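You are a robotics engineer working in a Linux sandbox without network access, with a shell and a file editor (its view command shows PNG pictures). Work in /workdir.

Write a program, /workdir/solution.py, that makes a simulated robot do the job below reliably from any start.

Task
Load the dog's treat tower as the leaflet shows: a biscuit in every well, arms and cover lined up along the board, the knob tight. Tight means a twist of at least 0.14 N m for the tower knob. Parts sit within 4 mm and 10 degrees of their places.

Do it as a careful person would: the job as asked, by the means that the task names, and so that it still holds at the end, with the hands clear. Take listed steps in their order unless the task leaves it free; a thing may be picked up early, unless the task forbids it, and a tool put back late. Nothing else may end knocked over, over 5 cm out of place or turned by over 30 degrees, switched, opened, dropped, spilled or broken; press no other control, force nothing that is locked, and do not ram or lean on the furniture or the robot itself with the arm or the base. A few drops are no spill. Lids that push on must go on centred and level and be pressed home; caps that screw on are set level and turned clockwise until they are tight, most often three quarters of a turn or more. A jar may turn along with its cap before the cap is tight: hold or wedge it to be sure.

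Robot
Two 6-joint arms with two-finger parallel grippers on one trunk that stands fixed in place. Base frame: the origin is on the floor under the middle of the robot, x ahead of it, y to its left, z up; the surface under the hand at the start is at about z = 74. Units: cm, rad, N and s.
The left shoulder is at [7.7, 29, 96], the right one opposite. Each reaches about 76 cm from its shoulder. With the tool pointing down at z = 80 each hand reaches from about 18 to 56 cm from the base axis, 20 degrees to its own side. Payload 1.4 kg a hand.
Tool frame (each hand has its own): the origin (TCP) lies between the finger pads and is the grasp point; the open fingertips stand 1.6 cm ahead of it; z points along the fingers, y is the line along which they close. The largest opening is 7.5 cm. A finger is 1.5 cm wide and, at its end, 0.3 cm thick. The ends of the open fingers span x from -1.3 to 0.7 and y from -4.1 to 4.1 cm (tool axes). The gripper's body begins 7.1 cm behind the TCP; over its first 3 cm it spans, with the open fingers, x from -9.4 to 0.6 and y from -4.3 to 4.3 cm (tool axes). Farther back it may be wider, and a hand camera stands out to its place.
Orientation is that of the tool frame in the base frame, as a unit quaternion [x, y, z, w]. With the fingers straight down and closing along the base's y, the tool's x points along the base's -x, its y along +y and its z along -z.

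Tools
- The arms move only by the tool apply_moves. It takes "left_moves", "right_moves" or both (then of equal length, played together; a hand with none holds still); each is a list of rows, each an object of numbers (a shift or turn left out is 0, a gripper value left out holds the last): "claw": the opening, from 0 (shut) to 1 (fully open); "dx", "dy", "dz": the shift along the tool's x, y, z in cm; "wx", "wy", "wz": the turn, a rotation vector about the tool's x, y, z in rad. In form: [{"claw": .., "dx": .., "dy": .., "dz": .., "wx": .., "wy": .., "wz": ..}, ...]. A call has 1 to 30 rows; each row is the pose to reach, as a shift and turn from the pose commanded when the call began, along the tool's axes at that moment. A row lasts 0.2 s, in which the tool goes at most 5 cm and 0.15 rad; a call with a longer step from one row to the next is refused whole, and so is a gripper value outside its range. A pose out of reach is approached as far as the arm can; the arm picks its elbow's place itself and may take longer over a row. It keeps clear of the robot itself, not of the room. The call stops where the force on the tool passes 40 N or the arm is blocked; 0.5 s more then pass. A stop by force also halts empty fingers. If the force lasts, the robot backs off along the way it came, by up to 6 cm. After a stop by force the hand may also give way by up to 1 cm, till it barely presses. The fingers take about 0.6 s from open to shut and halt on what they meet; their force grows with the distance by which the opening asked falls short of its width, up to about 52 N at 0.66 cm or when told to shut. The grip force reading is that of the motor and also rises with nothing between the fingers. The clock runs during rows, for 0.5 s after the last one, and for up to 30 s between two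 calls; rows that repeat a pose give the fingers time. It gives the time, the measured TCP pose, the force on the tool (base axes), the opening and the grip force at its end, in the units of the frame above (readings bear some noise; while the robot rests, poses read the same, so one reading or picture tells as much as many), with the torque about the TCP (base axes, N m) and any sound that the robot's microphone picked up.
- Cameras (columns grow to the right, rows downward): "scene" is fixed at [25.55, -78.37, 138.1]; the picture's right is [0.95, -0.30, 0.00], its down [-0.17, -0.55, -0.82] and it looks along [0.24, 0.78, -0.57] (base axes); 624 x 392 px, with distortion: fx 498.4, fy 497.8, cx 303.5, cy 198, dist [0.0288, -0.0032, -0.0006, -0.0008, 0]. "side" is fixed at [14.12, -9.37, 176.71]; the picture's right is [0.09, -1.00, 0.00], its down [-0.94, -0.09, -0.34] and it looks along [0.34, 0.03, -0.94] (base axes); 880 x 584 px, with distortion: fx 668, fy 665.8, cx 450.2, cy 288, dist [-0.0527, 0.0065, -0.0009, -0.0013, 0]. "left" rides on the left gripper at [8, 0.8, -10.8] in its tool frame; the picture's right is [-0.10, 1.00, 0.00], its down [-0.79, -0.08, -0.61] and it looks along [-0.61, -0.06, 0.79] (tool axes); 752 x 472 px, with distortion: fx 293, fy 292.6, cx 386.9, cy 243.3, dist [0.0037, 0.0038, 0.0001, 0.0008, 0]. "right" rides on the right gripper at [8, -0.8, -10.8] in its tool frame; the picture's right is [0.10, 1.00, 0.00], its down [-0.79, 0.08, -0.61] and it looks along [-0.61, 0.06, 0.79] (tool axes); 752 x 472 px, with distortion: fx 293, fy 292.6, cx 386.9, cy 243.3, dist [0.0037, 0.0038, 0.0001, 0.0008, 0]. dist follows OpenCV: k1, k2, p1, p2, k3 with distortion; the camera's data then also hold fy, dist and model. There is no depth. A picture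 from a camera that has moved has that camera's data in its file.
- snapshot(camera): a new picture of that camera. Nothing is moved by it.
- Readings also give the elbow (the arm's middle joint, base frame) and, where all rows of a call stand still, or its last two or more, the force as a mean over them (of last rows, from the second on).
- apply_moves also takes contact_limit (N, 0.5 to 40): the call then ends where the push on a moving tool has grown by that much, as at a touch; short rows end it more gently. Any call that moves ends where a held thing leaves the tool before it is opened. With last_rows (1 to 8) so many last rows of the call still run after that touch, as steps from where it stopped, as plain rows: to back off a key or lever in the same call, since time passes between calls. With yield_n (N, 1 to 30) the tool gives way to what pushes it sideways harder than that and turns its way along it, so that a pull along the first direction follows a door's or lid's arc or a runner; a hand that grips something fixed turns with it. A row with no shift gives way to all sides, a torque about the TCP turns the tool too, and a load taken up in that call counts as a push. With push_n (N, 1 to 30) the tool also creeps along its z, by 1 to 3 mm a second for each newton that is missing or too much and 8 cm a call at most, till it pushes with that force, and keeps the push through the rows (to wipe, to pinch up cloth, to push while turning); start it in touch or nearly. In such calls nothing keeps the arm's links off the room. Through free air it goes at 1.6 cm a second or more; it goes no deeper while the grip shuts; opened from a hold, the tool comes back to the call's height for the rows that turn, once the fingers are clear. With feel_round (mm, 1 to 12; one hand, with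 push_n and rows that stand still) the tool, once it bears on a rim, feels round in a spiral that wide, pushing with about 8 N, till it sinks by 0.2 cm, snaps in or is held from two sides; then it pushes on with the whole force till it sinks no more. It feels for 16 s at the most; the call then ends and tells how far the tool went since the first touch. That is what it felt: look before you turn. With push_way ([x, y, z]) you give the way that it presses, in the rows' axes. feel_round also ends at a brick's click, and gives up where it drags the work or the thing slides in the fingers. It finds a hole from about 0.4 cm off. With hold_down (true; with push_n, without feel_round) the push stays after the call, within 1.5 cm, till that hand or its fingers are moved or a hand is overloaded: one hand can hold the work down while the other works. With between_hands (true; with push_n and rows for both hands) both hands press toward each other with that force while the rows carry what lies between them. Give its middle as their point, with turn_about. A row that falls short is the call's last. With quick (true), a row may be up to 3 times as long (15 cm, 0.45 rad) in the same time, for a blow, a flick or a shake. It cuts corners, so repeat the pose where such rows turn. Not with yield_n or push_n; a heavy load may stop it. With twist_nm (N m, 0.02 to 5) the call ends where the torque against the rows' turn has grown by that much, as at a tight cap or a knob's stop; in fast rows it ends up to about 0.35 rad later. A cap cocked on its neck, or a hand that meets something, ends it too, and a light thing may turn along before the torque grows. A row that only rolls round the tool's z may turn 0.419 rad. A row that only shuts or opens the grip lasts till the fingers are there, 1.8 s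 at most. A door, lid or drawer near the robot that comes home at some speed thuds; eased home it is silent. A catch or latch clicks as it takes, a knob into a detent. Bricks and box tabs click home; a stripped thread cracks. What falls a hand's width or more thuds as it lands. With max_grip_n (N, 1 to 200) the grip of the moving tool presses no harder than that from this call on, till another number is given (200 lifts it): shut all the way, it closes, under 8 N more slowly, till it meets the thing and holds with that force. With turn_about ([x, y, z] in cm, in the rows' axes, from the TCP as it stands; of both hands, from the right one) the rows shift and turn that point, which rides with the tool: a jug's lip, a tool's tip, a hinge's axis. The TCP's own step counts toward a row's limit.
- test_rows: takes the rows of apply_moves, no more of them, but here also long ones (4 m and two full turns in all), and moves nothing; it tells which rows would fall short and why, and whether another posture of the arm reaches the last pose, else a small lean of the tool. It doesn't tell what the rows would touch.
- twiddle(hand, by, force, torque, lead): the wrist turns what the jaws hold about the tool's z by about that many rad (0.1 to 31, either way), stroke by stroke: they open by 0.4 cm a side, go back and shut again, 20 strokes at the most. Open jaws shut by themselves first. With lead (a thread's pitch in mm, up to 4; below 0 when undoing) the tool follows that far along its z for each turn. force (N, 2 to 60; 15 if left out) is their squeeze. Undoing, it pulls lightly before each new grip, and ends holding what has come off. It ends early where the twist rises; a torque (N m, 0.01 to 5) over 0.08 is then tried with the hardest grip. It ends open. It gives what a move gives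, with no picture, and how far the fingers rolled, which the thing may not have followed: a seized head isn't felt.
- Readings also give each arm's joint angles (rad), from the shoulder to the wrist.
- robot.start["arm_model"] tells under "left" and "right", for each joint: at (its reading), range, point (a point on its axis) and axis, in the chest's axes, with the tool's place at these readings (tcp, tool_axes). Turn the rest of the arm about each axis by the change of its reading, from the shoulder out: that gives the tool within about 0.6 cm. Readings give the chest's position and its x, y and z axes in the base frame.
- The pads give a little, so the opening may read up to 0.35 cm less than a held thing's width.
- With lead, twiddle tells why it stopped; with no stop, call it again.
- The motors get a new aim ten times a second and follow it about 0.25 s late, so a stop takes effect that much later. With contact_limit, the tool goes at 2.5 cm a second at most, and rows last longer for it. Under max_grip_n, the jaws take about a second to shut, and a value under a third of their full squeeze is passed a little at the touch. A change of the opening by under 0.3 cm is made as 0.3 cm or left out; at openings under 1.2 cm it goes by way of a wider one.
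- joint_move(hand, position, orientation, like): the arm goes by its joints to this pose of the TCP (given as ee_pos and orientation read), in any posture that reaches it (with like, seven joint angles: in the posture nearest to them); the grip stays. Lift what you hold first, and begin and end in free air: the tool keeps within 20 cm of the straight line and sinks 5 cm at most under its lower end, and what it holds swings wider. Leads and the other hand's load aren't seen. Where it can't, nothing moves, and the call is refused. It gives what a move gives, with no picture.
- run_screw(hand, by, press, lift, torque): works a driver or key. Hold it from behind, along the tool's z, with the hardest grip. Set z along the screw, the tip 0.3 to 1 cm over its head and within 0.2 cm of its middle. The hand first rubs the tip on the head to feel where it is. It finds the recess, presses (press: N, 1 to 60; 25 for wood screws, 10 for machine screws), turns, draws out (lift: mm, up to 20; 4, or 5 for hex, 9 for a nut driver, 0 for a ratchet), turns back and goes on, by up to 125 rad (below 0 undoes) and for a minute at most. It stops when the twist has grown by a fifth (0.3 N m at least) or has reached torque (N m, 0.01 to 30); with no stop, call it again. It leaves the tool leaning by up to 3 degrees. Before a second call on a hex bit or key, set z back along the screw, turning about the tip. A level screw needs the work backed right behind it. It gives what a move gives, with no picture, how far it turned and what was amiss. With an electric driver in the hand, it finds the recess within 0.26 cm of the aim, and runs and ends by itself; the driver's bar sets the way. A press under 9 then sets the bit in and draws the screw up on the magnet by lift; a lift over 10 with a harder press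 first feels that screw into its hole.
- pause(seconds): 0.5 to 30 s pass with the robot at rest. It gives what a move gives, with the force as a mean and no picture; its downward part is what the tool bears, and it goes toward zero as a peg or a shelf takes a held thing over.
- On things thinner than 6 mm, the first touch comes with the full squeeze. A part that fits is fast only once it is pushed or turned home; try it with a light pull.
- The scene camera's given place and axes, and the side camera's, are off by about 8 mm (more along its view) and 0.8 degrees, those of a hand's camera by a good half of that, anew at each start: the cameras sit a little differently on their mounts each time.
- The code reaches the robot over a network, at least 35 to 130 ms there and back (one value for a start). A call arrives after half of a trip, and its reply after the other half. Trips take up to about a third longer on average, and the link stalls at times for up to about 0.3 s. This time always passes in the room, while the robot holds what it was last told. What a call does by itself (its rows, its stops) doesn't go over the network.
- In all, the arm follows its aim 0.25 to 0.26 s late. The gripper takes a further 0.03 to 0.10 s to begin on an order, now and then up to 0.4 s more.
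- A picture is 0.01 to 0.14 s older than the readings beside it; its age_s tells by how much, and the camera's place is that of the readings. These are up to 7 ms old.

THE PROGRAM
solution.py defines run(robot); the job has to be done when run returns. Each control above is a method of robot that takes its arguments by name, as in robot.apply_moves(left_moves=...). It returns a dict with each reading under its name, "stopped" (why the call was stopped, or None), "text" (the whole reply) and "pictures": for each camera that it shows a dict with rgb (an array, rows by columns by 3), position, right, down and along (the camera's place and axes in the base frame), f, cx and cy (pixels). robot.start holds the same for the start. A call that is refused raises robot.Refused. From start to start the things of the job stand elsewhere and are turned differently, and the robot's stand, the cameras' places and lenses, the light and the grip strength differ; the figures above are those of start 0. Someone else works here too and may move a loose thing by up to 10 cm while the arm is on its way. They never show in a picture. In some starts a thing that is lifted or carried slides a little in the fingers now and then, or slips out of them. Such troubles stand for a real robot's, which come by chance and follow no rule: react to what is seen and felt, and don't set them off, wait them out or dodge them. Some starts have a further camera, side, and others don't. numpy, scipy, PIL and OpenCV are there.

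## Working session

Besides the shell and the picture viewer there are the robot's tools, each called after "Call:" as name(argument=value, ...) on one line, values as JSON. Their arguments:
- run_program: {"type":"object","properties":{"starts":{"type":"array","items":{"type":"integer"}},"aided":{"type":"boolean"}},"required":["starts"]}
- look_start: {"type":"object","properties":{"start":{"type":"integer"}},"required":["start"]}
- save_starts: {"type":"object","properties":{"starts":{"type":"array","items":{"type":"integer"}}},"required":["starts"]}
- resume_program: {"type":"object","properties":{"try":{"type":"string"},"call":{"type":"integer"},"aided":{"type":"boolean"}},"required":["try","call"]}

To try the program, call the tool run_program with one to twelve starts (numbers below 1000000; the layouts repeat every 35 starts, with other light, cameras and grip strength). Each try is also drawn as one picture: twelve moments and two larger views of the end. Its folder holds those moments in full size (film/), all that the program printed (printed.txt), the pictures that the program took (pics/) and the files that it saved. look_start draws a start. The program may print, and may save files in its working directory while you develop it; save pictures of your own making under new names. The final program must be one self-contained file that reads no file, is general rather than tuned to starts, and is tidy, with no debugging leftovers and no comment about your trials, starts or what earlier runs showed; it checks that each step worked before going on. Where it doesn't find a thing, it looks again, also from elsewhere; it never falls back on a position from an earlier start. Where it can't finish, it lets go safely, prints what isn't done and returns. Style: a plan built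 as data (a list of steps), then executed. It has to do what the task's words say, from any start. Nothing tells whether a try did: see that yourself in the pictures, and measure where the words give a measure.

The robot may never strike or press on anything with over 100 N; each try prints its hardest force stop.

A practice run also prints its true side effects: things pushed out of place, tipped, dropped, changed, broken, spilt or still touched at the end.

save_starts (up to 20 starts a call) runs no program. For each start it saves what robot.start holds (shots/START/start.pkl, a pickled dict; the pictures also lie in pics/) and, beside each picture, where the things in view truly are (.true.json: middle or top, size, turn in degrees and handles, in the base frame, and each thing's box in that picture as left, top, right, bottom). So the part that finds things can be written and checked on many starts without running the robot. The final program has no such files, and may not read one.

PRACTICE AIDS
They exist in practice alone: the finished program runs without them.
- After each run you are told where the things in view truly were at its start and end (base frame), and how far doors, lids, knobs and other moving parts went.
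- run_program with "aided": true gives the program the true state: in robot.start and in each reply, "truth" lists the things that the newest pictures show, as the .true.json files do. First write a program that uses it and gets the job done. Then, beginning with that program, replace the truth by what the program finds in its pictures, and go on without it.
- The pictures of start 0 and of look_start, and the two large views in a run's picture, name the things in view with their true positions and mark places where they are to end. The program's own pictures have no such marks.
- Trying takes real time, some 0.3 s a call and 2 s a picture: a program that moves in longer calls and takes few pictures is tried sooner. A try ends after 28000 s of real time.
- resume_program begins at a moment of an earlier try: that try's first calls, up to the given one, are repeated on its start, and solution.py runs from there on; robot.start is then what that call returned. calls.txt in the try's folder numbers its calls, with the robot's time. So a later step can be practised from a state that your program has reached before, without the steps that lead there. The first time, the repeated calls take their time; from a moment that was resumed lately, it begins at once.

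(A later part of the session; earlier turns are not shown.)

```bash
cd /workdir && cat src/a_head.py src/h_skills.py src/z_main.py
```

```text
"""Loads the dog's treat tower: arm, two biscuits (three times), cover, knob."""
from functools import lru_cache

import cv2
import numpy as np
from scipy.optimize import least_squares
from scipy.spatial import ConvexHull
from scipy.spatial.transform import Rotation

# ---------------------------------------------------------------- sizes (cm)
TABLE = 74.0
BOARD_L, BOARD_W, BOARD_H, BOARD_CORNER = 28.0, 17.0, 3.25, 2.25
POST_R, POST_H, STUD_R, STUD_TOP = 0.79, 11.65, 0.38, 12.9
END_R, WAIST, WELL_AT, WELL_R, WELL_DEPTH, HOLE_R = 2.91, 4.0, 6.8, 2.0, 1.8, 0.84
ARM_H, COVER_H = 2.4, 1.4
BISCUIT_R, BISCUIT_H = 1.48, 1.43
KNOB_R, KNOB_H = 1.95, 2.35
FULL_GAP = 7.5
UP = np.array([0.0, 0.0, 1.0])
TURNS = np.radians(np.arange(0, 360, 10))


# ---------------------------------------------------------------- poses
def turn(v):
    return cv2.Rodrigues(np.asarray(v, float))[0]


def turn_vector(R):
    return Rotation.from_matrix(R).as_rotvec()


def pose(p=(0, 0, 0), R=np.eye(3)):
    T = np.eye(4)
    T[:3, :3], T[:3, 3] = R, p
    return T


def flat(x, y, z, yaw=0.0):
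    return pose((x, y, z), turn(UP * yaw))


def inverse(T):
    return pose(-T[:3, :3].T @ T[:3, 3], T[:3, :3].T)


def carry(T, points):
    return np.asarray(points, float) @ T[:3, :3].T + T[:3, 3]


def yaw_of(T):
    return np.arctan2(T[1, 0], T[0, 0])


def wrap(angle, period=2 * np.pi):
    return (angle + period / 2) % period - period / 2


def heading(yaw):
    return np.array([np.cos(yaw), np.sin(yaw), 0.0])


def length(v):
    return float(np.linalg.norm(v))


def twist(T, target):
    """The shift and the turn, in base axes, that lead from one pose to another."""
    return np.r_[target[:3, 3] - T[:3, 3], turn_vector(target[:3, :3] @ T[:3, :3].T)]


def twisted(T, step):
    return pose(T[:3, 3] + step[:3], turn(step[3:]) @ T[:3, :3])


def shifted(T, shift):
    return pose(T[:3, 3] + shift, T[:3, :3])


def tool_pose(p, yaw, tilt):
    """Fingers down, closing level, and swung by tilt toward the heading yaw."""
    return pose(p, turn(UP * yaw) @ turn([0, -tilt, 0]) @ np.diag([-1.0, 1.0, -1.0]))


# ---------------------------------------------------------------- getting about
UNDER_PALM = 8.3
MOST_TURNS = 10
TIGHT = 0.5  # N m as read, well above what the joints' friction adds to the reading
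# Where to try for a hole, ahead and aside: a picture may misjudge its place a little, most of all in depth.
NUDGES = [(0.05, 0), (0.05, 0), (0.2, 0), (-0.1, 0), (0.05, 0.12), (0.05, -0.12), (0.33, 0), (-0.23, 0)]


def within_reach(hand, T):
    """The pose, moved toward the shoulder or away from it as far as the arm needs."""
    inward = -heading(hand.outward(T[:3, 3]))
    nearby = (shifted(T, inward * d) for d in sorted(np.arange(-8, 9, 0.5), key=abs))
    return next((near for near in nearby if hand.room(near) > 0.02), T)


def above(hand, T, height):
    return within_reach(hand, shifted(T, UP * max(0.0, height)))


def rise(hand, height):
    hand.move(above(hand, hand.tool.pose, height), free=False)


def fly(hand, target, gap=None):
    """Up to the height for carrying, across, and down to a pose."""
    hand.forget()
    if hand.adrift:
        rise(hand, HIGH - hand.tool.place[2])
        hand.synchronise()
    start = hand.tool.pose
    corners = [start, above(hand, start, HIGH - start[2, 3]), above(hand, target, HIGH - target[2, 3]), target]
    legs = [eased(a, b) for a, b in zip(corners, corners[1:]) if length(twist(a, b)) > 0.05]
    hand.follow([T for leg in legs for T in leg] or [target], gap)


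def park(hand):
    if length(hand.tool.place - station(hand, PARK)[:3, 3]) > 3:
        fly(hand, station(hand, PARK))


def travel(scene, hand, target, gap=None):
    """Flies a hand to a pose, once the other has made room."""
    for other in scene.hands:
        if other is not hand:
            park(other)
    fly(hand, target, gap)


def check(scene, hand, fixed, *others):
    """Looks with a hand, and makes sure that a thing still is where the plan took it to be."""
    was = fixed.pose
    scene.look(hand, fixed, *others)
    if length(twist(fixed.pose, was) * (1, 1, 1, 0, 0, 10 * fixed.shape.long)) > 1.3:
        raise Trouble(f"the {fixed.name} has been moved")


def confirm(scene, hand, *things):
    """Makes sure that things are on the tower, by a look from where the hand is or else from other places."""
    for place in LOOKOUTS[1:3]:
        try:
            return scene.look(hand, scene.board, *things)
        except Trouble:
            travel(scene, hand, station(hand, place), place[5])
    scene.look(hand, scene.board, *things)


def tour(scene, hand):
    """Takes a picture from each of a hand's lookouts."""
    shots = []
    for place in LOOKOUTS:
        travel(scene, hand, station(hand, place), place[5])
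        shots.append(Shot(hand, hand.picture()))
    return shots


def survey(scene):
    """Looks the table over with both hands."""
    if not scene.calibrate([shot for hand in scene.hands for shot in tour(scene, hand)]):
        for hand in scene.hands:
            hand.adjust(np.zeros(6))
        raise Trouble("the pictures of the board don't agree")


def find_missing(scene):
    """Looks the table over again with each free hand, till all things are found."""
    shots = []
    for hand in scene.hands:
        missing = [thing for thing in scene.things if not thing.known]
        if missing and not hand.held:
            shots += tour(scene, hand)
            scene.refine(shots)
            scene.locate(missing, shots)


# ---------------------------------------------------------------- handling
def take(scene, thing, hand, grip, yaw, gap):
    """Picks a thing up from where it lies."""
    yaw += yaw_of(thing.pose)
    thing.face(yaw)
    travel(scene, hand, above(hand, thing.pose @ grip, 6.0), gap)
    check(scene, hand, thing)
    hand.move(shifted(thing.pose @ grip, 0.2 * UP), free=False, pace=2.0)
    check(scene, hand, thing)
    hand.settle(thing.pose @ grip, across=0.15, height=0.15)
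    if length(twist(hand.tool.pose, thing.pose @ grip)[:3]) > 0.5:
        thing.known = False
        raise Trouble(f"the fingers don't get around the {thing.name}")
    if thing.kind == "biscuit":
        hand.grip_lightly(WIDTHS[thing.kind])
    else:
        hand.grip(WIDTHS[thing.kind] - 1.0)
    if not (-0.22 < hand.gap - WIDTHS[thing.kind] < 0.3 and hand.squeeze > 0.6):
        thing.known = False
        hand.grip(gap)
        raise Trouble(f"the fingers missed the {thing.name}")
    centre = carry(inverse(hand.tool.pose), thing.place) * (1, 0, 1)
    thing.lay(flat(*carry(hand.tool.pose, centre), yaw_of(hand.tool.pose) + np.pi), hand.tool)
    hand.held = thing
    rise(hand, 4.0)


def drag(scene, part):
    """Draws a part nearer, with shut fingertips on one of its ends."""
    _, way = best_drag(scene, part)
    if way is None:
        raise Trouble(f"no hand reaches the {part.name}")
    hand, first, T, toward, distance = way
    local = inverse(part.pose) @ first
    travel(scene, hand, above(hand, first, 6.0), 0.0)
    check(scene, hand, part)
    first = part.pose @ local
    hand.move(shifted(first, 1.4 * UP), pace=2.0)
    hand.settle(shifted(first, 1.4 * UP), across=0.4, angle=0.04)
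    hand.move(first, free=False)
    hand.move(shifted(first, heading(toward) * distance), free=False, pace=1.5)
    part.lay(trailed(T, toward, distance))
    rise(hand, 8.0)
    scene.look(hand, part)


def fetch(scene, thing, goal):
    """Gets a thing into a hand that can bring it to a goal, if need be by way of another place on the table."""
    for _ in range(6):
        if not thing.known:
            raise Trouble(f"the {thing.name} is nowhere to be seen")
        hand = next((hand for hand in scene.hands if hand.held is thing), None)
        if hand and goal.best(scene, hand, thing, inverse(thing.local))[0] < np.inf:
            return hand
        if hand:
            set_down(scene, hand, free_spots(scene, thing, goal))
        elif thing.shape.long and best_carry(scene, thing, None)[1] is None:
            drag(scene, thing)
        elif way := best_carry(scene, thing, goal)[1] or best_carry(scene, thing, free_spots(scene, thing, goal))[1]:
            take(scene, thing, *way)
        else:
            break
    raise Trouble(f"no hand can bring the {thing.name} to its place")


def hand_for(hand, T):
    """The tool's pose that puts the held thing at a pose."""
    return T @ inverse(hand.held.local)


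def hover(scene, hand, goal, aside=0.0):
    """Carries the held thing to above a goal, or beside that; returns the pose that it is to have, in the goal's frame."""
    _, local = goal.best(scene, hand, hand.held, inverse(hand.held.local))
    if local is None:
        raise Trouble(f"the {hand.side} hand doesn't reach a place for the {hand.held.name}")
    over = hand_for(hand, goal.pose(local))
    poses = [above(hand, over @ pose((0, y, 0)), goal.lift + 2.5) for y in (aside, -aside)]
    travel(scene, hand, min(poses, key=lambda T: strain(hand, T) + crowding(hand, T, hand.gap, []) + T[0, 3]))
    return local


def steer(scene, hand, goal, local, lift, across):
    """Corrects and looks in turn, till the held thing is seen so high above its pose at a goal."""
    angle = 0.012 if hand.held.shape.long else 0.025
    for _ in range(5):
        if length(twist(hand.held.pose, goal.pose(local, lift))[:3]) > 0.6:
            hand.move(hand_for(hand, goal.pose(local, lift)), pace=2.0)
        hand.settle(goal.pose(local, lift), across=0.8 * across, angle=angle, body=hand.held)
        check(scene, hand, scene.board, goal.body, hand.held)
        miss = twist(hand.held.pose, goal.pose(local, lift))
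        if length(miss[:2]) < 1.5 * across and length(miss[3:5]) < 1.7 * angle and abs(miss[2]) < 0.35:
            return
    if length(miss[:2]) > 0.35:
        raise Trouble(f"the {hand.held.name} doesn't come to rest over its place")


def bring(scene, hand, goal, across):
    """Brings the held thing exactly above its goal; returns the pose that it is to have there.

    A long part hides what lies under it, so the first look is taken from the side.
    """
    local = hover(scene, hand, goal, 9.0 * hand.held.shape.long)
    check(scene, hand, scene.board, goal.body, hand.held)
    if hand.held.shape.long:
        hand.move(within_reach(hand, hand_for(hand, goal.pose(local, goal.lift + 1.5))), pace=2.0)
        check(scene, hand, scene.board, hand.held)
    steer(scene, hand, goal, local, goal.lift, across)
    return local


def pecks(scene, hand, goal, rim):
    """Dips the held thing, from just above, onto a rim that its hole has to take in; yields after each try."""
    for ahead, aside in NUDGES:
        steer(scene, hand, goal, rim @ pose((ahead, aside, 0)), 0.45, 0.07)
        hand.dip(hand.held.place[2] - goal.pose(rim)[2, 3] + 0.8)
        yield
        hand.dip(-1.0)


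def sits(scene, hand, goal, local, depth):
    """Looks whether the held thing is centred, level, and at least so deep below a pose."""
    check(scene, hand, scene.board, hand.held)
    miss = twist(goal.pose(local), hand.held.pose)
    return length(miss[:2]) < (0.4 if hand.held.shape.long else 0.22) and length(miss[3:5]) < 0.04 and miss[2] < -depth


def let_go(hand, T, parent):
    thing, hand.held = hand.held, None
    thing.lay(T, parent)
    hand.grip(openings(thing)[1])


def set_down(scene, hand, spots):
    """Lays the held thing on the table."""
    T = hover(scene, hand, spots)
    scene.look(hand)
    hand.move(hand_for(hand, shifted(T, 0.3 * UP)), free=False, pace=2.0)
    hand.settle(T, across=0.5, height=0.15, angle=0.04, body=hand.held)
    let_go(hand, flat(*hand.held.place[:2], TABLE, yaw_of(hand.held.pose)), None)
    rise(hand, 4.0)


def free_hands(scene, keep=True):
    """Opens fingers that are shut on the tower, and lays down what a hand holds, unless it is seen and to be kept."""
    for hand in scene.hands:
        thing = hand.held
        if thing is None:
            if hand.squeeze > 0.6 and hand.gap > 1:
                hand.grip(min(hand.gap + 2, FULL_GAP))
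        elif not thing.known and hand.squeeze < 0.4:
            hand.lose()
        elif not (thing.known and keep):
            thing.local = thing.local if thing.known else thing.laid
            set_down(scene, hand, free_spots(scene, thing))
            thing.known = False


# ---------------------------------------------------------------- the steps
def slide_down(scene, hand, goal, local):
    """Gets the held part over the post's shoulder, and lowers it along the post to a pose."""
    part, rim = hand.held, shifted(local, UP * (POST_H - local[2, 3]))
    if not any(sits(scene, hand, goal, rim, 0.25) for _ in pecks(scene, hand, goal, rim)):
        raise Trouble(f"the {part.name} doesn't go onto the post")
    for _ in range(5):
        left = part.place[2] - goal.pose(local)[2, 3]
        if left > 0.4:
            hand.move(hand_for(hand, goal.pose(local, max(left - 3.0, -0.5))), free=False, pace=1.2)
    if not sits(scene, hand, goal, local, -0.9):
        raise Trouble(f"the {part.name} sticks on the post")


def thread(scene, name):
    """Slides an arm or the cover down the post."""
    part = scene.parts[name]
    seat = scene.top()
    release = max(seat, STUD_TOP - UNDER_PALM)
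    goal = Goal(scene.board, STUD_TOP + 1.0 - release,
                [(0.5 * abs(wrap(yaw, np.pi)), flat(0, 0, release, yaw)) for yaw in TURNS])
    hand = scene.hands[0]
    if part.parent is not scene.board:
        hand = fetch(scene, part, goal)
        local = bring(scene, hand, goal, 0.14)
        slide_down(scene, hand, goal, local)
        let_go(hand, goal.pose(local, seat - release), scene.board)
        rise(hand, goal.lift)
    confirm(scene, hand, part)


def come_down(scene, sweep, layers):
    """Brings the fingers down beside the parts on the post, after a look at them from above."""
    hand, turns = sweep.hand, [askew(part) for part in layers]
    over = above(hand, sweep.entry(), scene.top() + 3.0 - sweep.height)
    if length(twist(hand.tool.pose, over)) > 1.5:
        travel(scene, hand, over, sweep.gap)
        check(scene, hand, scene.board, *layers)
        if max(abs(wrap(askew(part) - was, np.pi)) for part, was in zip(layers, turns)) > 0.12:
            raise Trouble("the parts on the post have turned")
    hand.move(sweep.entry(), sweep.gap, pace=2.0)
    hand.settle(sweep.entry(), across=0.4, height=0.3, angle=0.04)
    return hand


def push_round(scene, part):
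    """Swivels a part on the post with shut fingers till it is roughly in line."""
    sweep = best_sweep(scene, max(part.local[2, 3], BOARD_H + 0.9), askew(part), part)
    if sweep is None:
        raise Trouble(f"no hand can swivel the {part.name}")
    hand = come_down(scene, sweep, [part])
    hand.follow(sweep.path(), free=False)
    part.local = part.local @ flat(0, 0, 0, sweep.end - sweep.start)
    for below in scene.stack()[:scene.stack().index(part)][-1:]:
        below.local = below.local @ flat(0, 0, 0, np.clip(0.25 * (sweep.end - sweep.start), -0.16, 0.16))
    hand.move(shifted(sweep.pose(sweep.end - 0.15 * sweep.way), 5.0 * UP), free=False)
    confirm(scene, hand, *scene.stack())


def gather(scene, sweep, layers):
    """Shuts the fingers around the ends of several parts at once, and brings them in line."""
    hand = come_down(scene, sweep, layers)
    hand.move(sweep.pose(sweep.start), free=False, pace=1.5)
    hand.grip(CAGE)
    hand.follow(sweep.path(), free=False)
    for part in layers:
        part.local = part.local @ flat(0, 0, 0, -askew(part))
    scene.look(hand, scene.board)
    hand.settle(sweep.pose(sweep.end), across=0.08, height=0.3, angle=0.04)
    hand.grip(2 * END_R - 0.15)
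    hand.grip(FULL_GAP)
    hand.move(above(hand, sweep.pose(sweep.end, END_R), sum(part.shape.height for part in layers) + 1.8), free=False)
    confirm(scene, hand, *scene.stack())


def line_up(scene, within):
    """Swivels the parts on the post till they all lie along the board, within so many degrees."""
    stack = scene.stack()
    for allowed in np.radians(within + np.array([0, 0, 0, 0, 0.5, 1, 1.5, 2])):
        turns = np.array([askew(part) for part in stack])
        if np.abs(turns).max() < allowed:
            return
        lowest = int(np.argmax(np.abs(turns) >= allowed))
        layers = stack[max(0, lowest - (abs(turns[lowest]) > 0.09)):]
        if sweep := best_gather(scene, layers):
            gather(scene, sweep, layers)
        else:
            push_round(scene, stack[np.abs(turns).argmax()])
    raise Trouble("the parts on the post don't stay in line")


def well(arm, end):
    return Goal(arm, 1.5, [(0.0, flat(end * WELL_AT, 0, ARM_H, yaw)) for yaw in TURNS])


def next_biscuit(scene, goal, other):
    """The biscuit in the hand, or else the one that suits a well best as against the other well."""
    loose = [b for b in scene.biscuits if b.held] or [b for b in scene.biscuits if b.known and b.parent is None]
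    if not loose:
        raise Trouble("no biscuit is to be seen")
    return min(loose, key=lambda b: min(best_carry(scene, b, goal)[0], 50) - min(best_carry(scene, b, other)[0], 12))


def fill(scene, name, end):
    """Lays a biscuit into the middle of one of an arm's wells."""
    arm, hand = scene.parts[name], scene.hands[0]
    biscuit = scene.in_well(arm, end)
    if biscuit is None:
        goal = well(arm, end)
        biscuit = next_biscuit(scene, goal, well(arm, -end))
        hand = fetch(scene, biscuit, goal)
        local = bring(scene, hand, goal, 0.25)
        steer(scene, hand, goal, local, 0.0, 0.1)
        let_go(hand, goal.pose(local, -WELL_DEPTH), arm)
        rise(hand, 5.0)
    try:
        confirm(scene, hand, biscuit)
    except Trouble:
        if scene.board.known:
            biscuit.lose()
        raise


def set_knob(scene):
    """Sets the knob level on the stud, where it sinks in by some millimetres, and stays so with the fingers open."""
    knob = scene.parts["knob"]
    if knob.parent is scene.board:
        return
    goal = Goal(scene.board, 0.5, [(0.0, flat(0, 0, STUD_TOP, yaw)) for yaw in TURNS])
    hand = fetch(scene, knob, goal)
    local = hover(scene, hand, goal)
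    check(scene, hand, scene.board, knob)
    steer(scene, hand, goal, local, 1.0, 0.25)
    for _ in pecks(scene, hand, goal, local):
        if sits(scene, hand, goal, local, 0.07):
            hand.grip(openings(knob)[1])
            if sits(scene, hand, goal, local, 0.07):
                let_go(hand, goal.pose(local, -0.2), scene.board)
                rise(hand, 4.0)
                return
            hand.grip(WIDTHS["knob"] - 1.0)
    raise Trouble("the knob doesn't sink onto the stud")


def turn_knob(scene, stroke):
    """Grips the knob and makes one stroke, in small steps if it is near the cover; says whether it is tight."""
    hand, knob = stroke.hand, stroke.knob
    check(scene, hand, scene.board, knob)
    hand.settle(stroke.pose(0), across=0.15, height=0.2)
    hand.grip(WIDTHS["knob"] - 1.0)
    if abs(hand.gap - WIDTHS["knob"]) > 0.3:
        raise Trouble("the fingers missed the knob")
    left = knob.local[2, 3] - scene.top()
    ends = np.linspace(0, stroke.arc, int(stroke.arc / (0.055 if left < 0.3 else 0.3)) + 2)
    for start, end in zip(ends, ends[1:]):
        hand.follow(stroke.path(start, end), free=False)
        if tight := hand.torque[2] > TIGHT:
            break
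    hand.grip(openings(knob)[0])
    if tight and left > 0.45:
        raise Trouble("the knob jams above the cover")
    return tight


def tighten(scene):
    """Screws the knob down stroke by stroke, and makes sure that the parts haven't turned along."""
    _, stroke = best_stroke(scene)
    if stroke is None:
        raise Trouble("no hand can turn the knob")
    hand = stroke.hand
    travel(scene, hand, above(hand, stroke.pose(0), 4.0), openings(stroke.knob)[0])
    check(scene, hand, scene.board, stroke.knob)
    hand.move(stroke.pose(0), pace=2.0)
    for _ in range(int(MOST_TURNS * 2 * np.pi / stroke.arc)):
        if turn_knob(scene, stroke):
            break
        hand.follow(stroke.path(stroke.arc, 0))
    else:
        raise Trouble("the knob doesn't get tight")
    travel(scene, hand, station(hand, LOOKOUTS[1]))
    confirm(scene, hand, *scene.parts.values())
    if max(abs(askew(part)) for part in scene.stack()) > np.radians(2.5):
        line_up(scene, 1.5)
        raise Trouble("the parts had turned with the knob")


def withdraw(scene):
    """Lets go safely, and takes both hands clear."""
    free_hands(scene, keep=False)
    for hand in scene.hands:
        park(hand)
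# ---------------------------------------------------------------- the plan
PLAN = [
    ("look the table over", survey),
    ("blue arm onto the post", thread, "blue arm"),
    ("blue arm in line", line_up, 3.0),
    ("first biscuit into the blue arm", fill, "blue arm", 1),
    ("second biscuit into the blue arm", fill, "blue arm", -1),
    ("yellow arm onto the post", thread, "yellow arm"),
    ("yellow arm in line", line_up, 3.0),
    ("first biscuit into the yellow arm", fill, "yellow arm", 1),
    ("second biscuit into the yellow arm", fill, "yellow arm", -1),
    ("green arm onto the post", thread, "green arm"),
    ("green arm in line", line_up, 3.0),
    ("first biscuit into the green arm", fill, "green arm", 1),
    ("second biscuit into the green arm", fill, "green arm", -1),
    ("cover onto the post", thread, "cover"),
    ("arms and cover in line", line_up, 1.5),
    ("knob onto the stud", set_knob),
    ("knob tight", tighten),
]
ATTEMPTS = 6


def attempt(scene, title, step, *details):
    """Carries out a step; after trouble it sorts itself out and begins the step again."""
    for _ in range(ATTEMPTS):
        try:
            if step not in (survey, withdraw):
                free_hands(scene)
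                find_missing(scene)
            step(scene, *details)
            return True
        except (Trouble, scene.robot.Refused) as trouble:
            print(f"{title}: {trouble}")
    return False


def run(robot):
    scene = Scene(robot)
    steps = list(PLAN)
    while steps and attempt(scene, *steps[0]):
        steps.pop(0)
    if not attempt(scene, "hands clear", withdraw):
        steps.append(("hands clear",))
    print("Not done: " + ", ".join(step[0] for step in steps) if steps else "The treat tower is loaded.")
```

Call:
run_program(starts=[12,5,23,2,6,27,31,21], aided=true)

```text
start 12: the program ran to its end; ended at 1786 s after 1144 calls; force stops 0; side effects: none; picture: runs/046_start12/film.png
truly, at the start (base frame, cm): treat tower board middle [64.0, -3.9, 80.4], turned -91.0 degrees; blue swivel arm middle [60.0, -26.5, 75.2], turned 0.0 degrees; dog biscuit middle [42.7, 16.4, 74.7], turned -151.0 degrees; dog biscuit middle [46.2, -23.0, 74.7], turned -107.0 degrees; yellow swivel arm middle [59.6, 32.4, 75.2], turned 133.0 degrees; dog biscuit middle [41.7, -1.5, 74.7], turned -142.0 degrees; dog biscuit middle [50.6, 3.4, 74.7], turned 126.0 degrees; green swivel arm middle [49.1, -38.9, 75.2], turned -19.0 degrees; dog biscuit middle [38.2, -26.0, 74.7], turned -57.0 degrees; dog biscuit middle [50.0, 9.2, 74.7], turned -180.0 degrees; white swivel cover middle [58.3, 18.4, 74.7], turned 2.0 degrees; tower knob middle [48.4, -6.7, 75.2], turned -167.0 degrees; scrap tray middle [53.0, -57.2, 75.1], turned -90.0 degrees; thumb nut middle [53.5, -75.0, 86.0], turned -90.0 degrees; stove fan head middle [51.7, -75.0, 83.0], turned -90.0 degrees
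truly, at the end (base frame, cm): treat tower board middle [64.0, -3.9, 80.4], turned -91.0 degrees; blue swivel arm middle [64.0, -3.9, 78.4], turned 88.0 degrees; dog biscuit middle [63.6, -10.7, 80.9], turned -158.0 degrees; dog biscuit middle [63.7, -10.8, 78.5], turned -109.0 degrees; yellow swivel arm middle [64.0, -3.9, 80.8], turned 89.0 degrees; dog biscuit middle [64.2, 3.1, 80.9], turned -173.0 degrees; dog biscuit middle [63.7, -10.6, 83.4], turned 143.0 degrees; green swivel arm middle [64.0, -4.0, 83.2], turned 88.0 degrees; dog biscuit middle [64.2, 2.9, 83.4], turned -38.0 degrees; dog biscuit middle [64.0, 3.2, 78.5], turned 160.0 degrees; white swivel cover middle [64.0, -3.9, 85.1], turned -92.0 degrees; tower knob middle [64.0, -3.9, 87.1], turned -152.0 degrees; scrap tray middle [53.0, -57.2, 75.1], turned -90.0 degrees
first biscuit into the green arm: the biscuit isn't where it was
first biscuit into the green arm: the biscuit isn't where it was
first biscuit into the green arm: the biscuit isn't where it was
first biscuit into the green arm: the biscuit isn't where it was
first biscuit into the green arm: the biscuit isn't where it was
knob onto the stud: the knob isn't where it was
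The treat tower is loaded.

start 5: the program ran to its end; ended at 1541 s after 906 calls; force stops 0; side effects: none; picture: runs/046_start5/film.png
truly, at the start (base frame, cm): treat tower board middle [55.5, -7.0, 80.4], turned -85.0 degrees; blue swivel arm middle [53.1, -27.5, 75.2], turned 7.0 degrees; dog biscuit middle [51.8, 33.5, 74.7], turned 168.0 degrees; dog biscuit middle [68.8, 13.7, 74.7], turned 98.0 degrees; yellow swivel arm middle [32.5, 24.4, 75.2], turned -18.0 degrees; dog biscuit middle [35.4, -20.1, 74.7], turned 140.0 degrees; dog biscuit middle [39.8, -14.4, 74.7], turned -27.0 degrees; green swivel arm middle [53.9, -37.0, 75.2], turned 2.0 degrees; dog biscuit middle [29.2, 3.0, 74.7], turned 71.0 degrees; dog biscuit middle [39.2, -32.7, 74.7], turned 48.0 degrees; white swivel cover middle [54.1, 14.6, 74.7], turned 4.0 degrees; tower knob middle [39.4, -8.0, 75.2], turned 107.0 degrees; scrap tray middle [48.0, -57.2, 75.1], turned -90.0 degrees
truly, at the end (base frame, cm): treat tower board middle [55.4, -7.1, 80.4], turned -86.0 degrees; blue swivel arm middle [55.4, -7.1, 78.4], turned 94.0 degrees; dog biscuit middle [55.0, -0.2, 78.5], turned 81.0 degrees; dog biscuit middle [55.1, 0.0, 80.9], turned 41.0 degrees; yellow swivel arm middle [55.4, -7.1, 80.8], turned -86.0 degrees; dog biscuit middle [55.5, -13.9, 78.5], turned 141.0 degrees; dog biscuit middle [54.9, -0.3, 83.4], turned -104.0 degrees; green swivel arm middle [55.4, -7.1, 83.2], turned 93.0 degrees; dog biscuit middle [55.6, -13.9, 80.9], turned -7.0 degrees; dog biscuit middle [55.5, -14.0, 83.4], turned 11.0 degrees; white swivel cover middle [55.4, -7.1, 85.1], turned -85.0 degrees; tower knob middle [55.4, -7.1, 87.1], turned 51.0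 degrees; scrap tray middle [48.0, -57.2, 75.1], turned -90.0 degrees
yellow arm onto the post: the yellow arm has been moved
knob tight: the parts had turned with the knob
The treat tower is loaded.

start 23: the program ran to its end; ended at 1467 s after 852 calls; force stops 0; side effects: none; picture: runs/046_start23/film.png
truly, at the start (base frame, cm): treat tower board middle [67.0, -16.0, 80.4], turned 89.0 degrees; blue swivel arm middle [65.0, -37.0, 75.2], turned 3.0 degrees; dog biscuit middle [49.2, -26.8, 74.7], turned -116.0 degrees; dog biscuit middle [33.3, -25.9, 74.7], turned 139.0 degrees; yellow swivel arm middle [58.4, 22.3, 75.2], turned -19.0 degrees; dog biscuit middle [51.3, -14.9, 74.7], turned 98.0 degrees; dog biscuit middle [42.7, 9.1, 74.7], turned -132.0 degrees; green swivel arm middle [73.0, -51.6, 75.2], turned 151.0 degrees; dog biscuit middle [46.9, -50.4, 74.7], turned -179.0 degrees; dog biscuit middle [31.9, 6.0, 74.7], turned -135.0 degrees; white swivel cover middle [60.6, 7.0, 74.7], turned -26.0 degrees; tower knob middle [39.2, -11.4, 75.2], turned 31.0 degrees
truly, at the end (base frame, cm): treat tower board middle [66.8, -16.1, 80.4], turned 88.0 degrees; blue swivel arm middle [66.9, -16.1, 78.4], turned 88.0 degrees; dog biscuit middle [67.3, -9.2, 80.9], turned -99.0 degrees; dog biscuit middle [67.0, -9.1, 78.5], turned 85.0 degrees; yellow swivel arm middle [66.9, -16.1, 80.8], turned 88.0 degrees; dog biscuit middle [66.6, -22.7, 80.9], turned 96.0 degrees; green swivel arm middle [66.9, -16.1, 83.2], turned -93.0 degrees; dog biscuit middle [66.3, -22.9, 83.4], turned -172.0 degrees; dog biscuit middle [67.2, -9.3, 83.4], turned -163.0 degrees; white swivel cover middle [66.9, -16.1, 85.1], turned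 86.0 degrees; tower knob middle [66.8, -16.1, 87.1], turned 37.0 degrees
The treat tower is loaded.

start 2: the program ran to its end; ended at 1515 s after 935 calls; force stops 0; side effects: none; picture: runs/046_start2/film.png
truly, at the start (base frame, cm): treat tower board middle [59.6, -14.7, 80.4], turned 89.0 degrees; blue swivel arm middle [56.3, -36.1, 75.2], turned -9.0 degrees; dog biscuit middle [35.3, -2.2, 74.7], turned -146.0 degrees; dog biscuit middle [37.6, -8.0, 74.7], turned 109.0 degrees; yellow swivel arm middle [68.7, 20.4, 75.2], turned 10.0 degrees; dog biscuit middle [42.7, -35.2, 74.7], turned 23.0 degrees; dog biscuit middle [44.8, -12.5, 74.7], turned 173.0 degrees; green swivel arm middle [43.6, -48.9, 75.2], turned 178.0 degrees; dog biscuit middle [42.7, -27.9, 74.7], turned -142.0 degrees; dog biscuit middle [41.4, 14.5, 74.7], turned -58.0 degrees; white swivel cover middle [56.8, 8.4, 74.7], turned -15.0 degrees; tower knob middle [70.1, -40.1, 75.2], turned -5.0 degrees
truly, at the end (base frame, cm): treat tower board middle [59.6, -14.7, 80.4], turned 88.0 degrees; blue swivel arm middle [59.5, -14.7, 78.4], turned 88.0 degrees; dog biscuit middle [59.8, -7.9, 83.4], turned -158.0 degrees; dog biscuit middle [60.0, -7.8, 80.9], turned 94.0 degrees; yellow swivel arm middle [59.6, -14.7, 80.8], turned -92.0 degrees; dog biscuit middle [59.2, -21.4, 83.4], turned -19.0 degrees; dog biscuit middle [59.6, -7.8, 78.5], turned 149.0 degrees; green swivel arm middle [59.6, -14.7, 83.2], turned -92.0 degrees; dog biscuit middle [59.5, -21.6, 78.5], turned -144.0 degrees; dog biscuit middle [59.2, -21.4, 80.9], turned -84.0 degrees; white swivel cover middle [59.5, -14.7, 85.1], turned 88.0 degrees; tower knob middle [59.6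, -14.7, 87.1], turned -33.0 degrees; scrap tray middle [48.0, -67.2, 75.1], turned -90.0 degrees
green arm onto the post: the green arm has been moved
knob onto the stud: the knob isn't where it was
The treat tower is loaded.

start 6: the program ran to its end; ended at 1827 s after 1113 calls; force stops 0; side effects: none; picture: runs/046_start6/film.png
truly, at the start (base frame, cm): treat tower board middle [61.2, 8.8, 80.4], turned 91.0 degrees; blue swivel arm middle [64.2, -11.5, 75.2], turned -5.0 degrees; dog biscuit middle [32.8, 9.7, 74.7], turned -15.0 degrees; dog biscuit middle [45.9, -4.4, 74.7], turned 167.0 degrees; yellow swivel arm middle [59.2, 40.9, 75.2], turned -35.0 degrees; dog biscuit middle [44.8, 19.6, 74.7], turned 157.0 degrees; dog biscuit middle [44.7, 1.9, 74.7], turned -58.0 degrees; green swivel arm middle [66.4, -27.0, 75.2], turned 76.0 degrees; dog biscuit middle [45.1, 12.2, 74.7], turned 28.0 degrees; dog biscuit middle [40.7, -9.8, 74.7], turned 75.0 degrees; white swivel cover middle [37.6, 29.2, 74.7], turned 90.0 degrees; tower knob middle [51.7, -21.8, 75.2], turned -107.0 degrees; scrap tray middle [53.0, -42.2, 75.1], turned -90.0 degrees
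truly, at the end (base frame, cm): treat tower board middle [60.8, 8.9, 80.4], turned 89.0 degrees; blue swivel arm middle [60.8, 8.9, 78.4], turned 88.0 degrees; dog biscuit middle [60.9, 15.8, 78.5], turned -121.0 degrees; dog biscuit middle [60.4, 2.1, 78.5], turned 164.0 degrees; yellow swivel arm middle [60.8, 9.0, 80.8], turned -91.0 degrees; dog biscuit middle [60.6, 15.8, 83.4], turned 107.0 degrees; dog biscuit middle [60.7, 2.2, 80.9], turned -80.0 degrees; green swivel arm middle [60.8, 8.9, 83.2], turned 90.0 degrees; dog biscuit middle [61.1, 2.0, 83.4], turned -2.0 degrees; dog biscuit middle [61.2, 15.8, 80.9], turned 24.0 degrees; white swivel cover middle [60.9, 8.9, 85.1], turned -90.0 degrees; tower knob middle [60.8, 8.9, 87.1], turned -21.0 degrees; scrap tray middle [52.9, -42.2, 75.1], turned -90.0 degrees; thumb nut middle [53.5, -60.0, 86.0], turned -90.0 degrees; stove fan head middle [51.7, -60.0, 83.0], turned -90.0 degrees; new module middle [53.5, -60.0, 80.5], turned -90.0 degrees
blue arm onto the post: the blue arm doesn't go onto the post
first biscuit into the yellow arm: the biscuit has been moved
knob tight: the parts had turned with the knob
The treat tower is loaded.

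start 27: the program ran to its end; ended at 1463 s after 875 calls; force stops 0; side effects: none; picture: runs/046_start27/film.png
truly, at the start (base frame, cm): treat tower board middle [58.9, -8.9, 80.4], turned -82.0 degrees; blue swivel arm middle [39.6, -30.8, 75.2], turned 7.0 degrees; dog biscuit middle [45.1, 2.3, 74.7], turned 168.0 degrees; dog biscuit middle [44.0, -11.2, 74.7], turned 58.0 degrees; yellow swivel arm middle [55.7, 24.9, 75.2], turned 4.0 degrees; dog biscuit middle [59.7, 34.5, 74.7], turned -125.0 degrees; dog biscuit middle [44.0, 9.6, 74.7], turned 104.0 degrees; green swivel arm middle [72.1, -44.6, 75.2], turned 77.0 degrees; dog biscuit middle [37.0, 5.0, 74.7], turned 56.0 degrees; dog biscuit middle [39.8, -3.5, 74.7], turned 24.0 degrees; white swivel cover middle [57.5, 13.7, 74.7], turned 13.0 degrees; tower knob middle [41.9, -18.0, 75.2], turned -169.0 degrees
truly, at the end (base frame, cm): treat tower board middle [58.9, -8.9, 80.4], turned -82.0 degrees; blue swivel arm middle [59.0, -8.9, 78.4], turned 98.0 degrees; dog biscuit middle [59.8, -15.7, 78.5], turned 177.0 degrees; dog biscuit middle [58.1, -2.1, 80.9], turned 7.0 degrees; yellow swivel arm middle [58.9, -8.9, 80.8], turned -82.0 degrees; dog biscuit middle [57.8, -2.3, 78.5], turned 174.0 degrees; dog biscuit middle [59.6, -15.6, 80.9], turned 90.0 degrees; green swivel arm middle [58.9, -8.9, 83.2], turned 98.0 degrees; dog biscuit middle [59.7, -15.6, 83.4], turned 34.0 degrees; dog biscuit middle [57.9, -2.1, 83.4], turned -18.0 degrees; white swivel cover middle [58.9, -8.9, 85.1], turned -81.0 degrees; tower knob middle [58.9, -8.9, 87.1], turned 169.0 degrees; scrap tray middle [48.0, -57.2, 75.1], turned -90.0 degrees
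knob onto the stud: the knob isn't where it was
The treat tower is loaded.

start 31: the program ran to its end; ended at 1768 s after 1102 calls; force stops 1, the hardest at 40 N; side effects: none; picture: runs/046_start31/film.png
truly, at the start (base frame, cm): treat tower board middle [55.8, 3.7, 80.4], turned -111.0 degrees; blue swivel arm middle [37.3, -21.7, 75.2], turned -173.0 degrees; dog biscuit middle [50.0, 25.0, 74.7], turned 4.0 degrees; dog biscuit middle [36.7, 16.1, 74.7], turned 101.0 degrees; yellow swivel arm middle [72.6, 38.2, 75.2], turned 130.0 degrees; dog biscuit middle [29.8, -2.5, 74.7], turned -158.0 degrees; dog biscuit middle [33.5, 30.2, 74.7], turned -158.0 degrees; green swivel arm middle [44.0, -32.7, 75.2], turned 173.0 degrees; dog biscuit middle [43.9, 25.3, 74.7], turned 155.0 degrees; dog biscuit middle [55.6, -19.0, 74.7], turned 99.0 degrees; white swivel cover middle [49.8, 41.2, 74.7], turned 75.0 degrees; tower knob middle [36.4, -4.7, 75.2], turned -62.0 degrees
truly, at the end (base frame, cm): treat tower board middle [55.4, 3.9, 80.4], turned -111.0 degrees; blue swivel arm middle [55.5, 3.9, 78.4], turned -111.0 degrees; dog biscuit middle [53.2, -2.6, 80.9], turned -37.0 degrees; dog biscuit middle [57.9, 10.1, 78.5], turned 30.0 degrees; yellow swivel arm middle [55.5, 3.9, 80.8], turned 69.0 degrees; dog biscuit middle [53.1, -2.4, 83.4], turned -94.0 degrees; dog biscuit middle [58.0, 10.1, 80.9], turned 86.0 degrees; green swivel arm middle [55.5, 3.9, 83.2], turned -112.0 degrees; dog biscuit middle [58.0, 10.0, 83.4], turned 94.0 degrees; dog biscuit middle [53.2, -2.8, 78.5], turned 168.0 degrees; white swivel cover middle [55.5, 3.9, 85.1], turned -111.0 degrees; tower knob middle [55.4, 3.9, 87.1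], turned -123.0 degrees; scrap tray middle [48.0, -47.2, 75.1], turned -90.0 degrees; thumb nut middle [48.5, -65.0, 86.0], turned -90.0 degrees; stove fan head middle [46.7, -65.0, 83.0], turned -90.0 degrees; new module middle [48.5, -65.0, 80.5], turned -90.0 degrees
blue arm onto the post: the blue arm has been moved
blue arm onto the post: stopped in row 6 (right hand): the held thing left the tool; the commanded pose is now the measured one
yellow arm onto the post: stopped in row 7 (left hand): the held thing left the tool; the commanded pose is now the measured one
knob onto the stud: stopped in row 3 (left hand): the force on the tool passed its limit at 40 N (the readings are from after the stop); the commanded pose is now the measured one
knob onto the stud: the knob doesn't sink onto the stud
The treat tower is loaded.

start 21: the program ran to its end; ended at 1742 s after 1100 calls; force stops 0; side effects: none; picture: runs/046_start21/film.png
truly, at the start (base frame, cm): treat tower board middle [63.4, -7.8, 80.4], turned -84.0 degrees; blue swivel arm middle [57.4, -30.6, 75.2], turned -3.0 degrees; dog biscuit middle [42.9, -7.7, 74.7], turned -11.0 degrees; dog biscuit middle [48.3, -11.3, 74.7], turned -166.0 degrees; yellow swivel arm middle [58.0, 23.4, 75.2], turned -174.0 degrees; dog biscuit middle [48.6, 1.0, 74.7], turned 123.0 degrees; dog biscuit middle [32.2, 7.8, 74.7], turned -70.0 degrees; green swivel arm middle [59.9, -43.4, 75.2], turned 164.0 degrees; dog biscuit middle [43.0, -19.8, 74.7], turned -94.0 degrees; dog biscuit middle [41.9, 8.5, 74.7], turned -162.0 degrees; white swivel cover middle [57.4, 14.0, 74.7], turned -1.0 degrees; tower knob middle [34.9, -31.9, 75.2], turned -13.0 degrees
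truly, at the end (base frame, cm): treat tower board middle [63.3, -7.8, 80.4], turned -84.0 degrees; blue swivel arm middle [63.3, -7.8, 78.4], turned 96.0 degrees; dog biscuit middle [63.0, -1.1, 78.5], turned 167.0 degrees; yellow swivel arm middle [63.3, -7.8, 80.8], turned -84.0 degrees; dog biscuit middle [62.4, -1.2, 83.4], turned 150.0 degrees; dog biscuit middle [63.6, -14.6, 78.5], turned -110.0 degrees; green swivel arm middle [63.3, -7.8, 83.2], turned -83.0 degrees; dog biscuit middle [63.9, -14.7, 83.4], turned -89.0 degrees; dog biscuit middle [64.0, -14.5, 80.9], turned -169.0 degrees; white swivel cover middle [63.3, -7.8, 85.1], turned 96.0 degrees; tower knob middle [63.3, -7.8, 87.1], turned -35.0 degrees; scrap tray middle [53.0, -62.2, 75.1], turned -90.0 degrees
blue arm onto the post: the blue arm doesn't go onto the post
The treat tower is loaded.
```

```bash
cd /workdir && for s in 12 5 23 2 6 27 31 21; do echo "== $s"; grep -E "TROUBLE|STOP|SHORT|SITS NOT|SOUND| locate|END" runs/046_start$s/log.txt | cut -c1-170; done
```

```text
== 12
  29    64  locate blue arm 1 from [ 59.49 -26.74  74.  ] to False None 0.05
  61   105   SITS NOT blue arm 0.25 [ 0.05  0.05 -0.11] [-5.0, -2.8, 1.0]
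  79   126   SITS NOT blue arm 0.25 [ 0.03  0.03 -0.24] [-3.1, -2.1, 0.3]
  96   146   SITS NOT blue arm 0.25 [0.18 0.12 0.04] [-0.7, -0.5, 1.4]
 102   153   SITS NOT blue arm 0.25 [-0.04  0.04 -0.15] [-2.5, -1.3, 0.3]
 196   304  locate yellow arm 1 from [59.42 32.47 74.  ] to False None 0.39
 198   307  locate yellow arm 1 from [59.45 32.56 74.  ] to False None 0.29
 239   360   SITS NOT yellow arm 0.25 [-0.09 -0.01 -0.08] [-1.4, 1.3, 0.2]
 254   377   SITS NOT yellow arm 0.25 [-0.03 -0.   -0.11] [-2.8, 2.0, 1.3]
 293   423   SITS NOT yellow arm 0.25 [ 0.15  0.06 -0.06] [-4.1, 3.2, 2.7]
 310   443   SITS NOT yellow arm 0.25 [-0.13  0.15 -0.07] [-0.1, 0.4, 1.3]
 408   601  locate green arm 1 from [ 48.73 -39.03  74.  ] to False None 0.09
 472   698  locate biscuit 1 from [ 38.03 -25.96  74.  ] to False None 0.34
 472   698 TROUBLE the biscuit isn't where it was
 482   714  locate biscuit 5 from [ 38.03 -25.96  74.  ] to [ 38.03 -26.12  74.  ] None 0.90
 485   723  locate biscuit 1 from [ 38.03 -26.12  74.  ] to False None 0.37
 485   723 TROUBLE the biscuit isn't where it was
 495   740  locate biscuit 5 from [ 38.03 -26.12  74.  ] to [ 38.03 -26.13  74.  ] None 0.90
 498   749  locate biscuit 1 from [ 38.03 -26.13  74.  ] to False None 0.37
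 498   749 TROUBLE the biscuit isn't where it was
 508   765  locate biscuit 5 from [ 38.03 -26.13  74.  ] to [ 38.02 -26.11  74.  ] None 0.90
 511   775  locate biscuit 1 from [ 38.02 -26.11  74.  ] to False None 0.40
 511   775 TROUBLE the biscuit isn't where it was
 521   791  locate biscuit 5 from [ 38.02 -26.11  74.  ] to [ 38.03 -26.09  74.  ] None 0.91
 524   800  locate biscuit 1 from [ 38.03 -26.09  74.  ] to False None 0.35
 524   800 TROUBLE the biscuit isn't where it was
 534   817  locate biscuit 5 from [ 38.03 -26.09  74.  ] to [ 38.02 -26.1   74.  ] None 0.91
 609   936   SITS NOT cover 0.25 [-0.1   0.03 -0.04] [-0.1, 0.8, 1.3]
 621   949   SITS NOT cover 0.25 [-0.08  0.   -0.09] [-0.1, 0.4, 1.6]
 715  1081 TROUBLE the knob isn't where it was
 726  1100  locate knob 5 from [63.63 -4.06 74.  ] to [63.87 -3.93 86.75] board 0.84
1144  1786 END cpu 70
== 5
 132   235  locate yellow arm 1 from [32.31 24.11 74.  ] to [31.6  18.47 74.  ] None 0.49
 132   235 TROUBLE the yellow arm has been moved
 477   803 SHORT apply_moves 1  0.49] left_wrist_torque: [-0.02, 0.01, -0.02] left_finger_gap: 5.09 left_grip_force: 0.2 left_joint angles: [0.59, 0.88, 0.0, 1.044, 0.426
 894  1514 TROUBLE the parts had turned with the knob
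 906  1541 END cpu 65
== 23
 223   406  locate green arm 1 from [ 72.7  -51.71  74.  ] to False None 0.24
 852  1467 END cpu 108
== 2
  29    64  locate blue arm 1 from [ 56.23 -36.46  74.  ] to False None 0.11
  48    92   SITS NOT blue arm 0.25 [ 0.03  0.03 -0.03] [-0.2, 0.0, 3.4]
  53    97   SITS NOT blue arm 0.25 [-0.02  0.05 -0.03] [-1.6, -0.9, 2.1]
  60   104   SITS NOT blue arm 0.25 [ 0.08  0.   -0.01] [-2.6, -1.7, 2.4]
  69   114   SITS NOT blue arm 0.25 [-0.09  0.02 -0.12] [-2.1, -0.9, 2.5]
  86   135   SITS NOT blue arm 0.25 [-0.01  0.16  0.04] [-2.8, -0.6, 2.8]
 101   151   SITS NOT blue arm 0.25 [ 0.   -0.1  -0.08] [-2.7, -1.0, 3.2]
 118   172   SITS NOT blue arm 0.25 [0.28 0.06 0.14] [-1.6, -0.4, 2.2]
 302   464  locate green arm 1 from [ 43.78 -49.91  74.  ] to [ 47.76 -56.75  74.  ] None 0.48
 302   464 TROUBLE the green arm has been moved
 508   802   SITS NOT knob 0.07 [ 0.03 -0.16  0.08] [-4.1, -1.4, 2.5]
 520   815 TROUBLE the knob isn't where it was
 531   834  locate knob 5 from [ 59.6  -15.11  74.  ] to [ 59.77 -14.91  86.79] board 0.75
 935  1515 END cpu 72
== 6
  57   107   SITS NOT blue arm 0.25 [ 0.01 -0.02 -0.07] [-1.6, -0.7, 1.4]
  77   132   SITS NOT blue arm 0.25 [ 0.04  0.02 -0.08] [-1.6, -1.1, 0.5]
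  95   154   SITS NOT blue arm 0.25 [ 0.07  0.02 -0.03] [-1.6, 0.5, 1.9]
 109   170   SITS NOT blue arm 0.25 [-0.13  0.01 -0.02] [-3.8, -2.1, 0.6]
 116   178   SITS NOT blue arm 0.25 [-0.08  0.15 -0.15] [-0.5, -0.9, 1.3]
 129   194   SITS NOT blue arm 0.25 [-0.01 -0.18  0.12] [-3.7, -1.0, 0.6]
 146   216   SITS NOT blue arm 0.25 [0.2  0.04 0.07] [-6.7, -4.5, 2.5]
 154   225   SITS NOT blue arm 0.25 [-0.28  0.05  0.05] [-2.4, -1.5, 2.0]
 155   227 TROUBLE the blue arm doesn't go onto the post
 177   257   SITS NOT blue arm 0.25 [-0.04  0.1  -0.08] [-5.4, -3.1, 1.0]
 193   278   SITS NOT blue arm 0.25 [-0.07  0.04 -0.05] [-0.9, 0.6, 1.8]
 205   293   SITS NOT blue arm 0.25 [0.18 0.02 0.09] [-2.9, -2.0, 1.4]
 312   471  locate yellow arm 1 from [59.35 41.14 74.  ] to False None 0.03
 380   583  locate biscuit 1 from [44.66  1.89 74.  ] to [49.4  -3.06 74.  ] None 0.68
 380   583 TROUBLE the biscuit has been moved
 433   672  locate green arm 1 from [ 63.63 -27.37  74.  ] to [ 65.09 -27.54  74.  ] None 0.70
 632  1003   SITS NOT knob 0.07 [-0.01 -0.03 -0.04] [-8.3, -5.4, 3.0]
 649  1025   SITS NOT knob 0.07 [-0.05 -0.   -0.06] [-4.3, -3.5, 2.8]
1096  1794 TROUBLE the parts had turned with the knob
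1113  1827 END cpu 73
== 27
  29    64  locate blue arm 1 from [ 39.48 -31.21  74.  ] to False None 0.08
 457   760 TROUBLE the knob isn't where it was
 468   780  locate knob 5 from [58.97 -9.3  74.  ] to [59.04 -9.2  86.75] board 0.84
 875  1463 END cpu 58
== 31
  27    62  locate blue arm 1 from [ 37.16 -21.43  74.  ] to [ 38.47 -14.65  74.  ] None 0.55
  27    62 TROUBLE the blue arm has been moved
  35    76 STOP stopped in row 6 (right hand): the held thing left the tool; the commanded pose is now the measured one
  35    76 TROUBLE stopped in row 6 (right hand): the held thing left the tool; the commanded pose is now the measured one
  46    94  locate blue arm 5 from [ 38.58 -14.76  74.  ] to [ 38.49 -14.19  74.  ] None 0.80
  50   104  locate blue arm 1 from [ 38.25 -14.26  74.  ] to False None 0.30
 131   246  locate yellow arm 1 from [66.97 39.19 74.  ] to [68.16 39.3  74.  ] None 0.80
 140   263 STOP stopped in row 7 (left hand): the held thing left the tool; the commanded pose is now the measured one
 140   263 TROUBLE stopped in row 7 (left hand): the held thing left the tool; the commanded pose is now the measured one
 150   280  locate yellow arm 5 from [68.  39.3 74. ] to [68.33 38.87 74.  ] None 0.82
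 181   327   SITS NOT yellow arm 0.25 [-0.02 -0.06 -0.14] [-3.0, 1.7, 1.5]
 195   344   SITS NOT yellow arm 0.25 [-0.03 -0.06 -0.14] [-1.2, 2.1, 1.8]
 205   356   SITS NOT yellow arm 0.25 [ 0.11 -0.14  0.04] [-1.2, 1.7, 1.9]
 489   818 STOP stopped in row 3 (left hand): the force on the tool passed its limit at 40 N (the readings are from after the stop); the commanded pose is now the measure
 489   818 TROUBLE stopped in row 3 (left hand): the force on the tool passed its limit at 40 N (the readings are from after the stop); the commanded pose is now the meas
 499   829   SITS NOT knob 0.07 [0.12 0.01 0.23] [-7.1, 2.6, 3.4]
 505   836   SITS NOT knob 0.07 [ 0.01 -0.08  0.21] [-6.0, 2.7, 3.5]
 511   842   SITS NOT knob 0.07 [ 0.12 -0.01  0.22] [-3.1, 0.9, 3.4]
 527   862   SITS NOT knob 0.07 [-0.21  0.04 -0.01] [-6.0, 4.1, 2.7]
 565   909   SITS NOT knob 0.07 [0.16 0.22 0.26] [-2.4, 1.7, 4.3]
 586   935   SITS NOT knob 0.07 [ 0.29 -0.    0.23] [-6.0, 2.8, 3.0]
 618   975   SITS NOT knob 0.07 [ 0.3  -0.01  0.24] [-1.7, 0.1, 3.1]
 657  1024   SITS NOT knob 0.07 [-0.12  0.06 -0.02] [-1.7, -0.3, 1.5]
 658  1026 TROUBLE the knob doesn't sink onto the stud
1102  1768 END cpu 65
== 21
  71   115   SITS NOT blue arm 0.25 [ 0.06  0.   -0.04] [-3.6, -1.9, 2.4]
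  95   144   SITS NOT blue arm 0.25 [ 0.02 -0.09 -0.14] [-0.3, -1.7, 1.9]
 111   163   SITS NOT blue arm 0.25 [0.13 0.02 0.07] [-4.1, -0.7, 1.9]
 124   177   SITS NOT blue arm 0.25 [-0.03 -0.11 -0.09] [-1.4, -1.6, 2.3]
 135   190   SITS NOT blue arm 0.25 [0.07 0.19 0.18] [-2.1, -0.5, 1.7]
 141   196   SITS NOT blue arm 0.25 [ 0.   -0.17 -0.16] [-1.8, -0.6, 2.1]
 158   216   SITS NOT blue arm 0.25 [ 0.31 -0.01  0.18] [-2.0, -0.9, 3.1]
 164   223   SITS NOT blue arm 0.25 [-0.06 -0.02  0.02] [-0.7, -1.3, 2.1]
 165   225 TROUBLE the blue arm doesn't go onto the post
 302   456   SITS NOT yellow arm 0.25 [-0.08  0.06 -0.11] [-2.6, -2.3, -0.2]
 312   468   SITS NOT yellow arm 0.25 [-0.09 -0.06 -0.16] [-1.7, -0.5, 0.8]
 322   479   SITS NOT yellow arm 0.25 [ 0.09  0.04 -0.07] [-7.2, -3.2, 1.2]
 336   495   SITS NOT yellow arm 0.25 [-0.14  0.   -0.11] [-2.4, -0.6, 0.0]
 365   530   SITS NOT yellow arm 0.25 [-0.07  0.14 -0.02] [-3.6, -2.2, 1.0]
 448   663  locate green arm 1 from [ 59.74 -43.56  74.  ] to False None 0.18
1100  1742 END cpu 85
```

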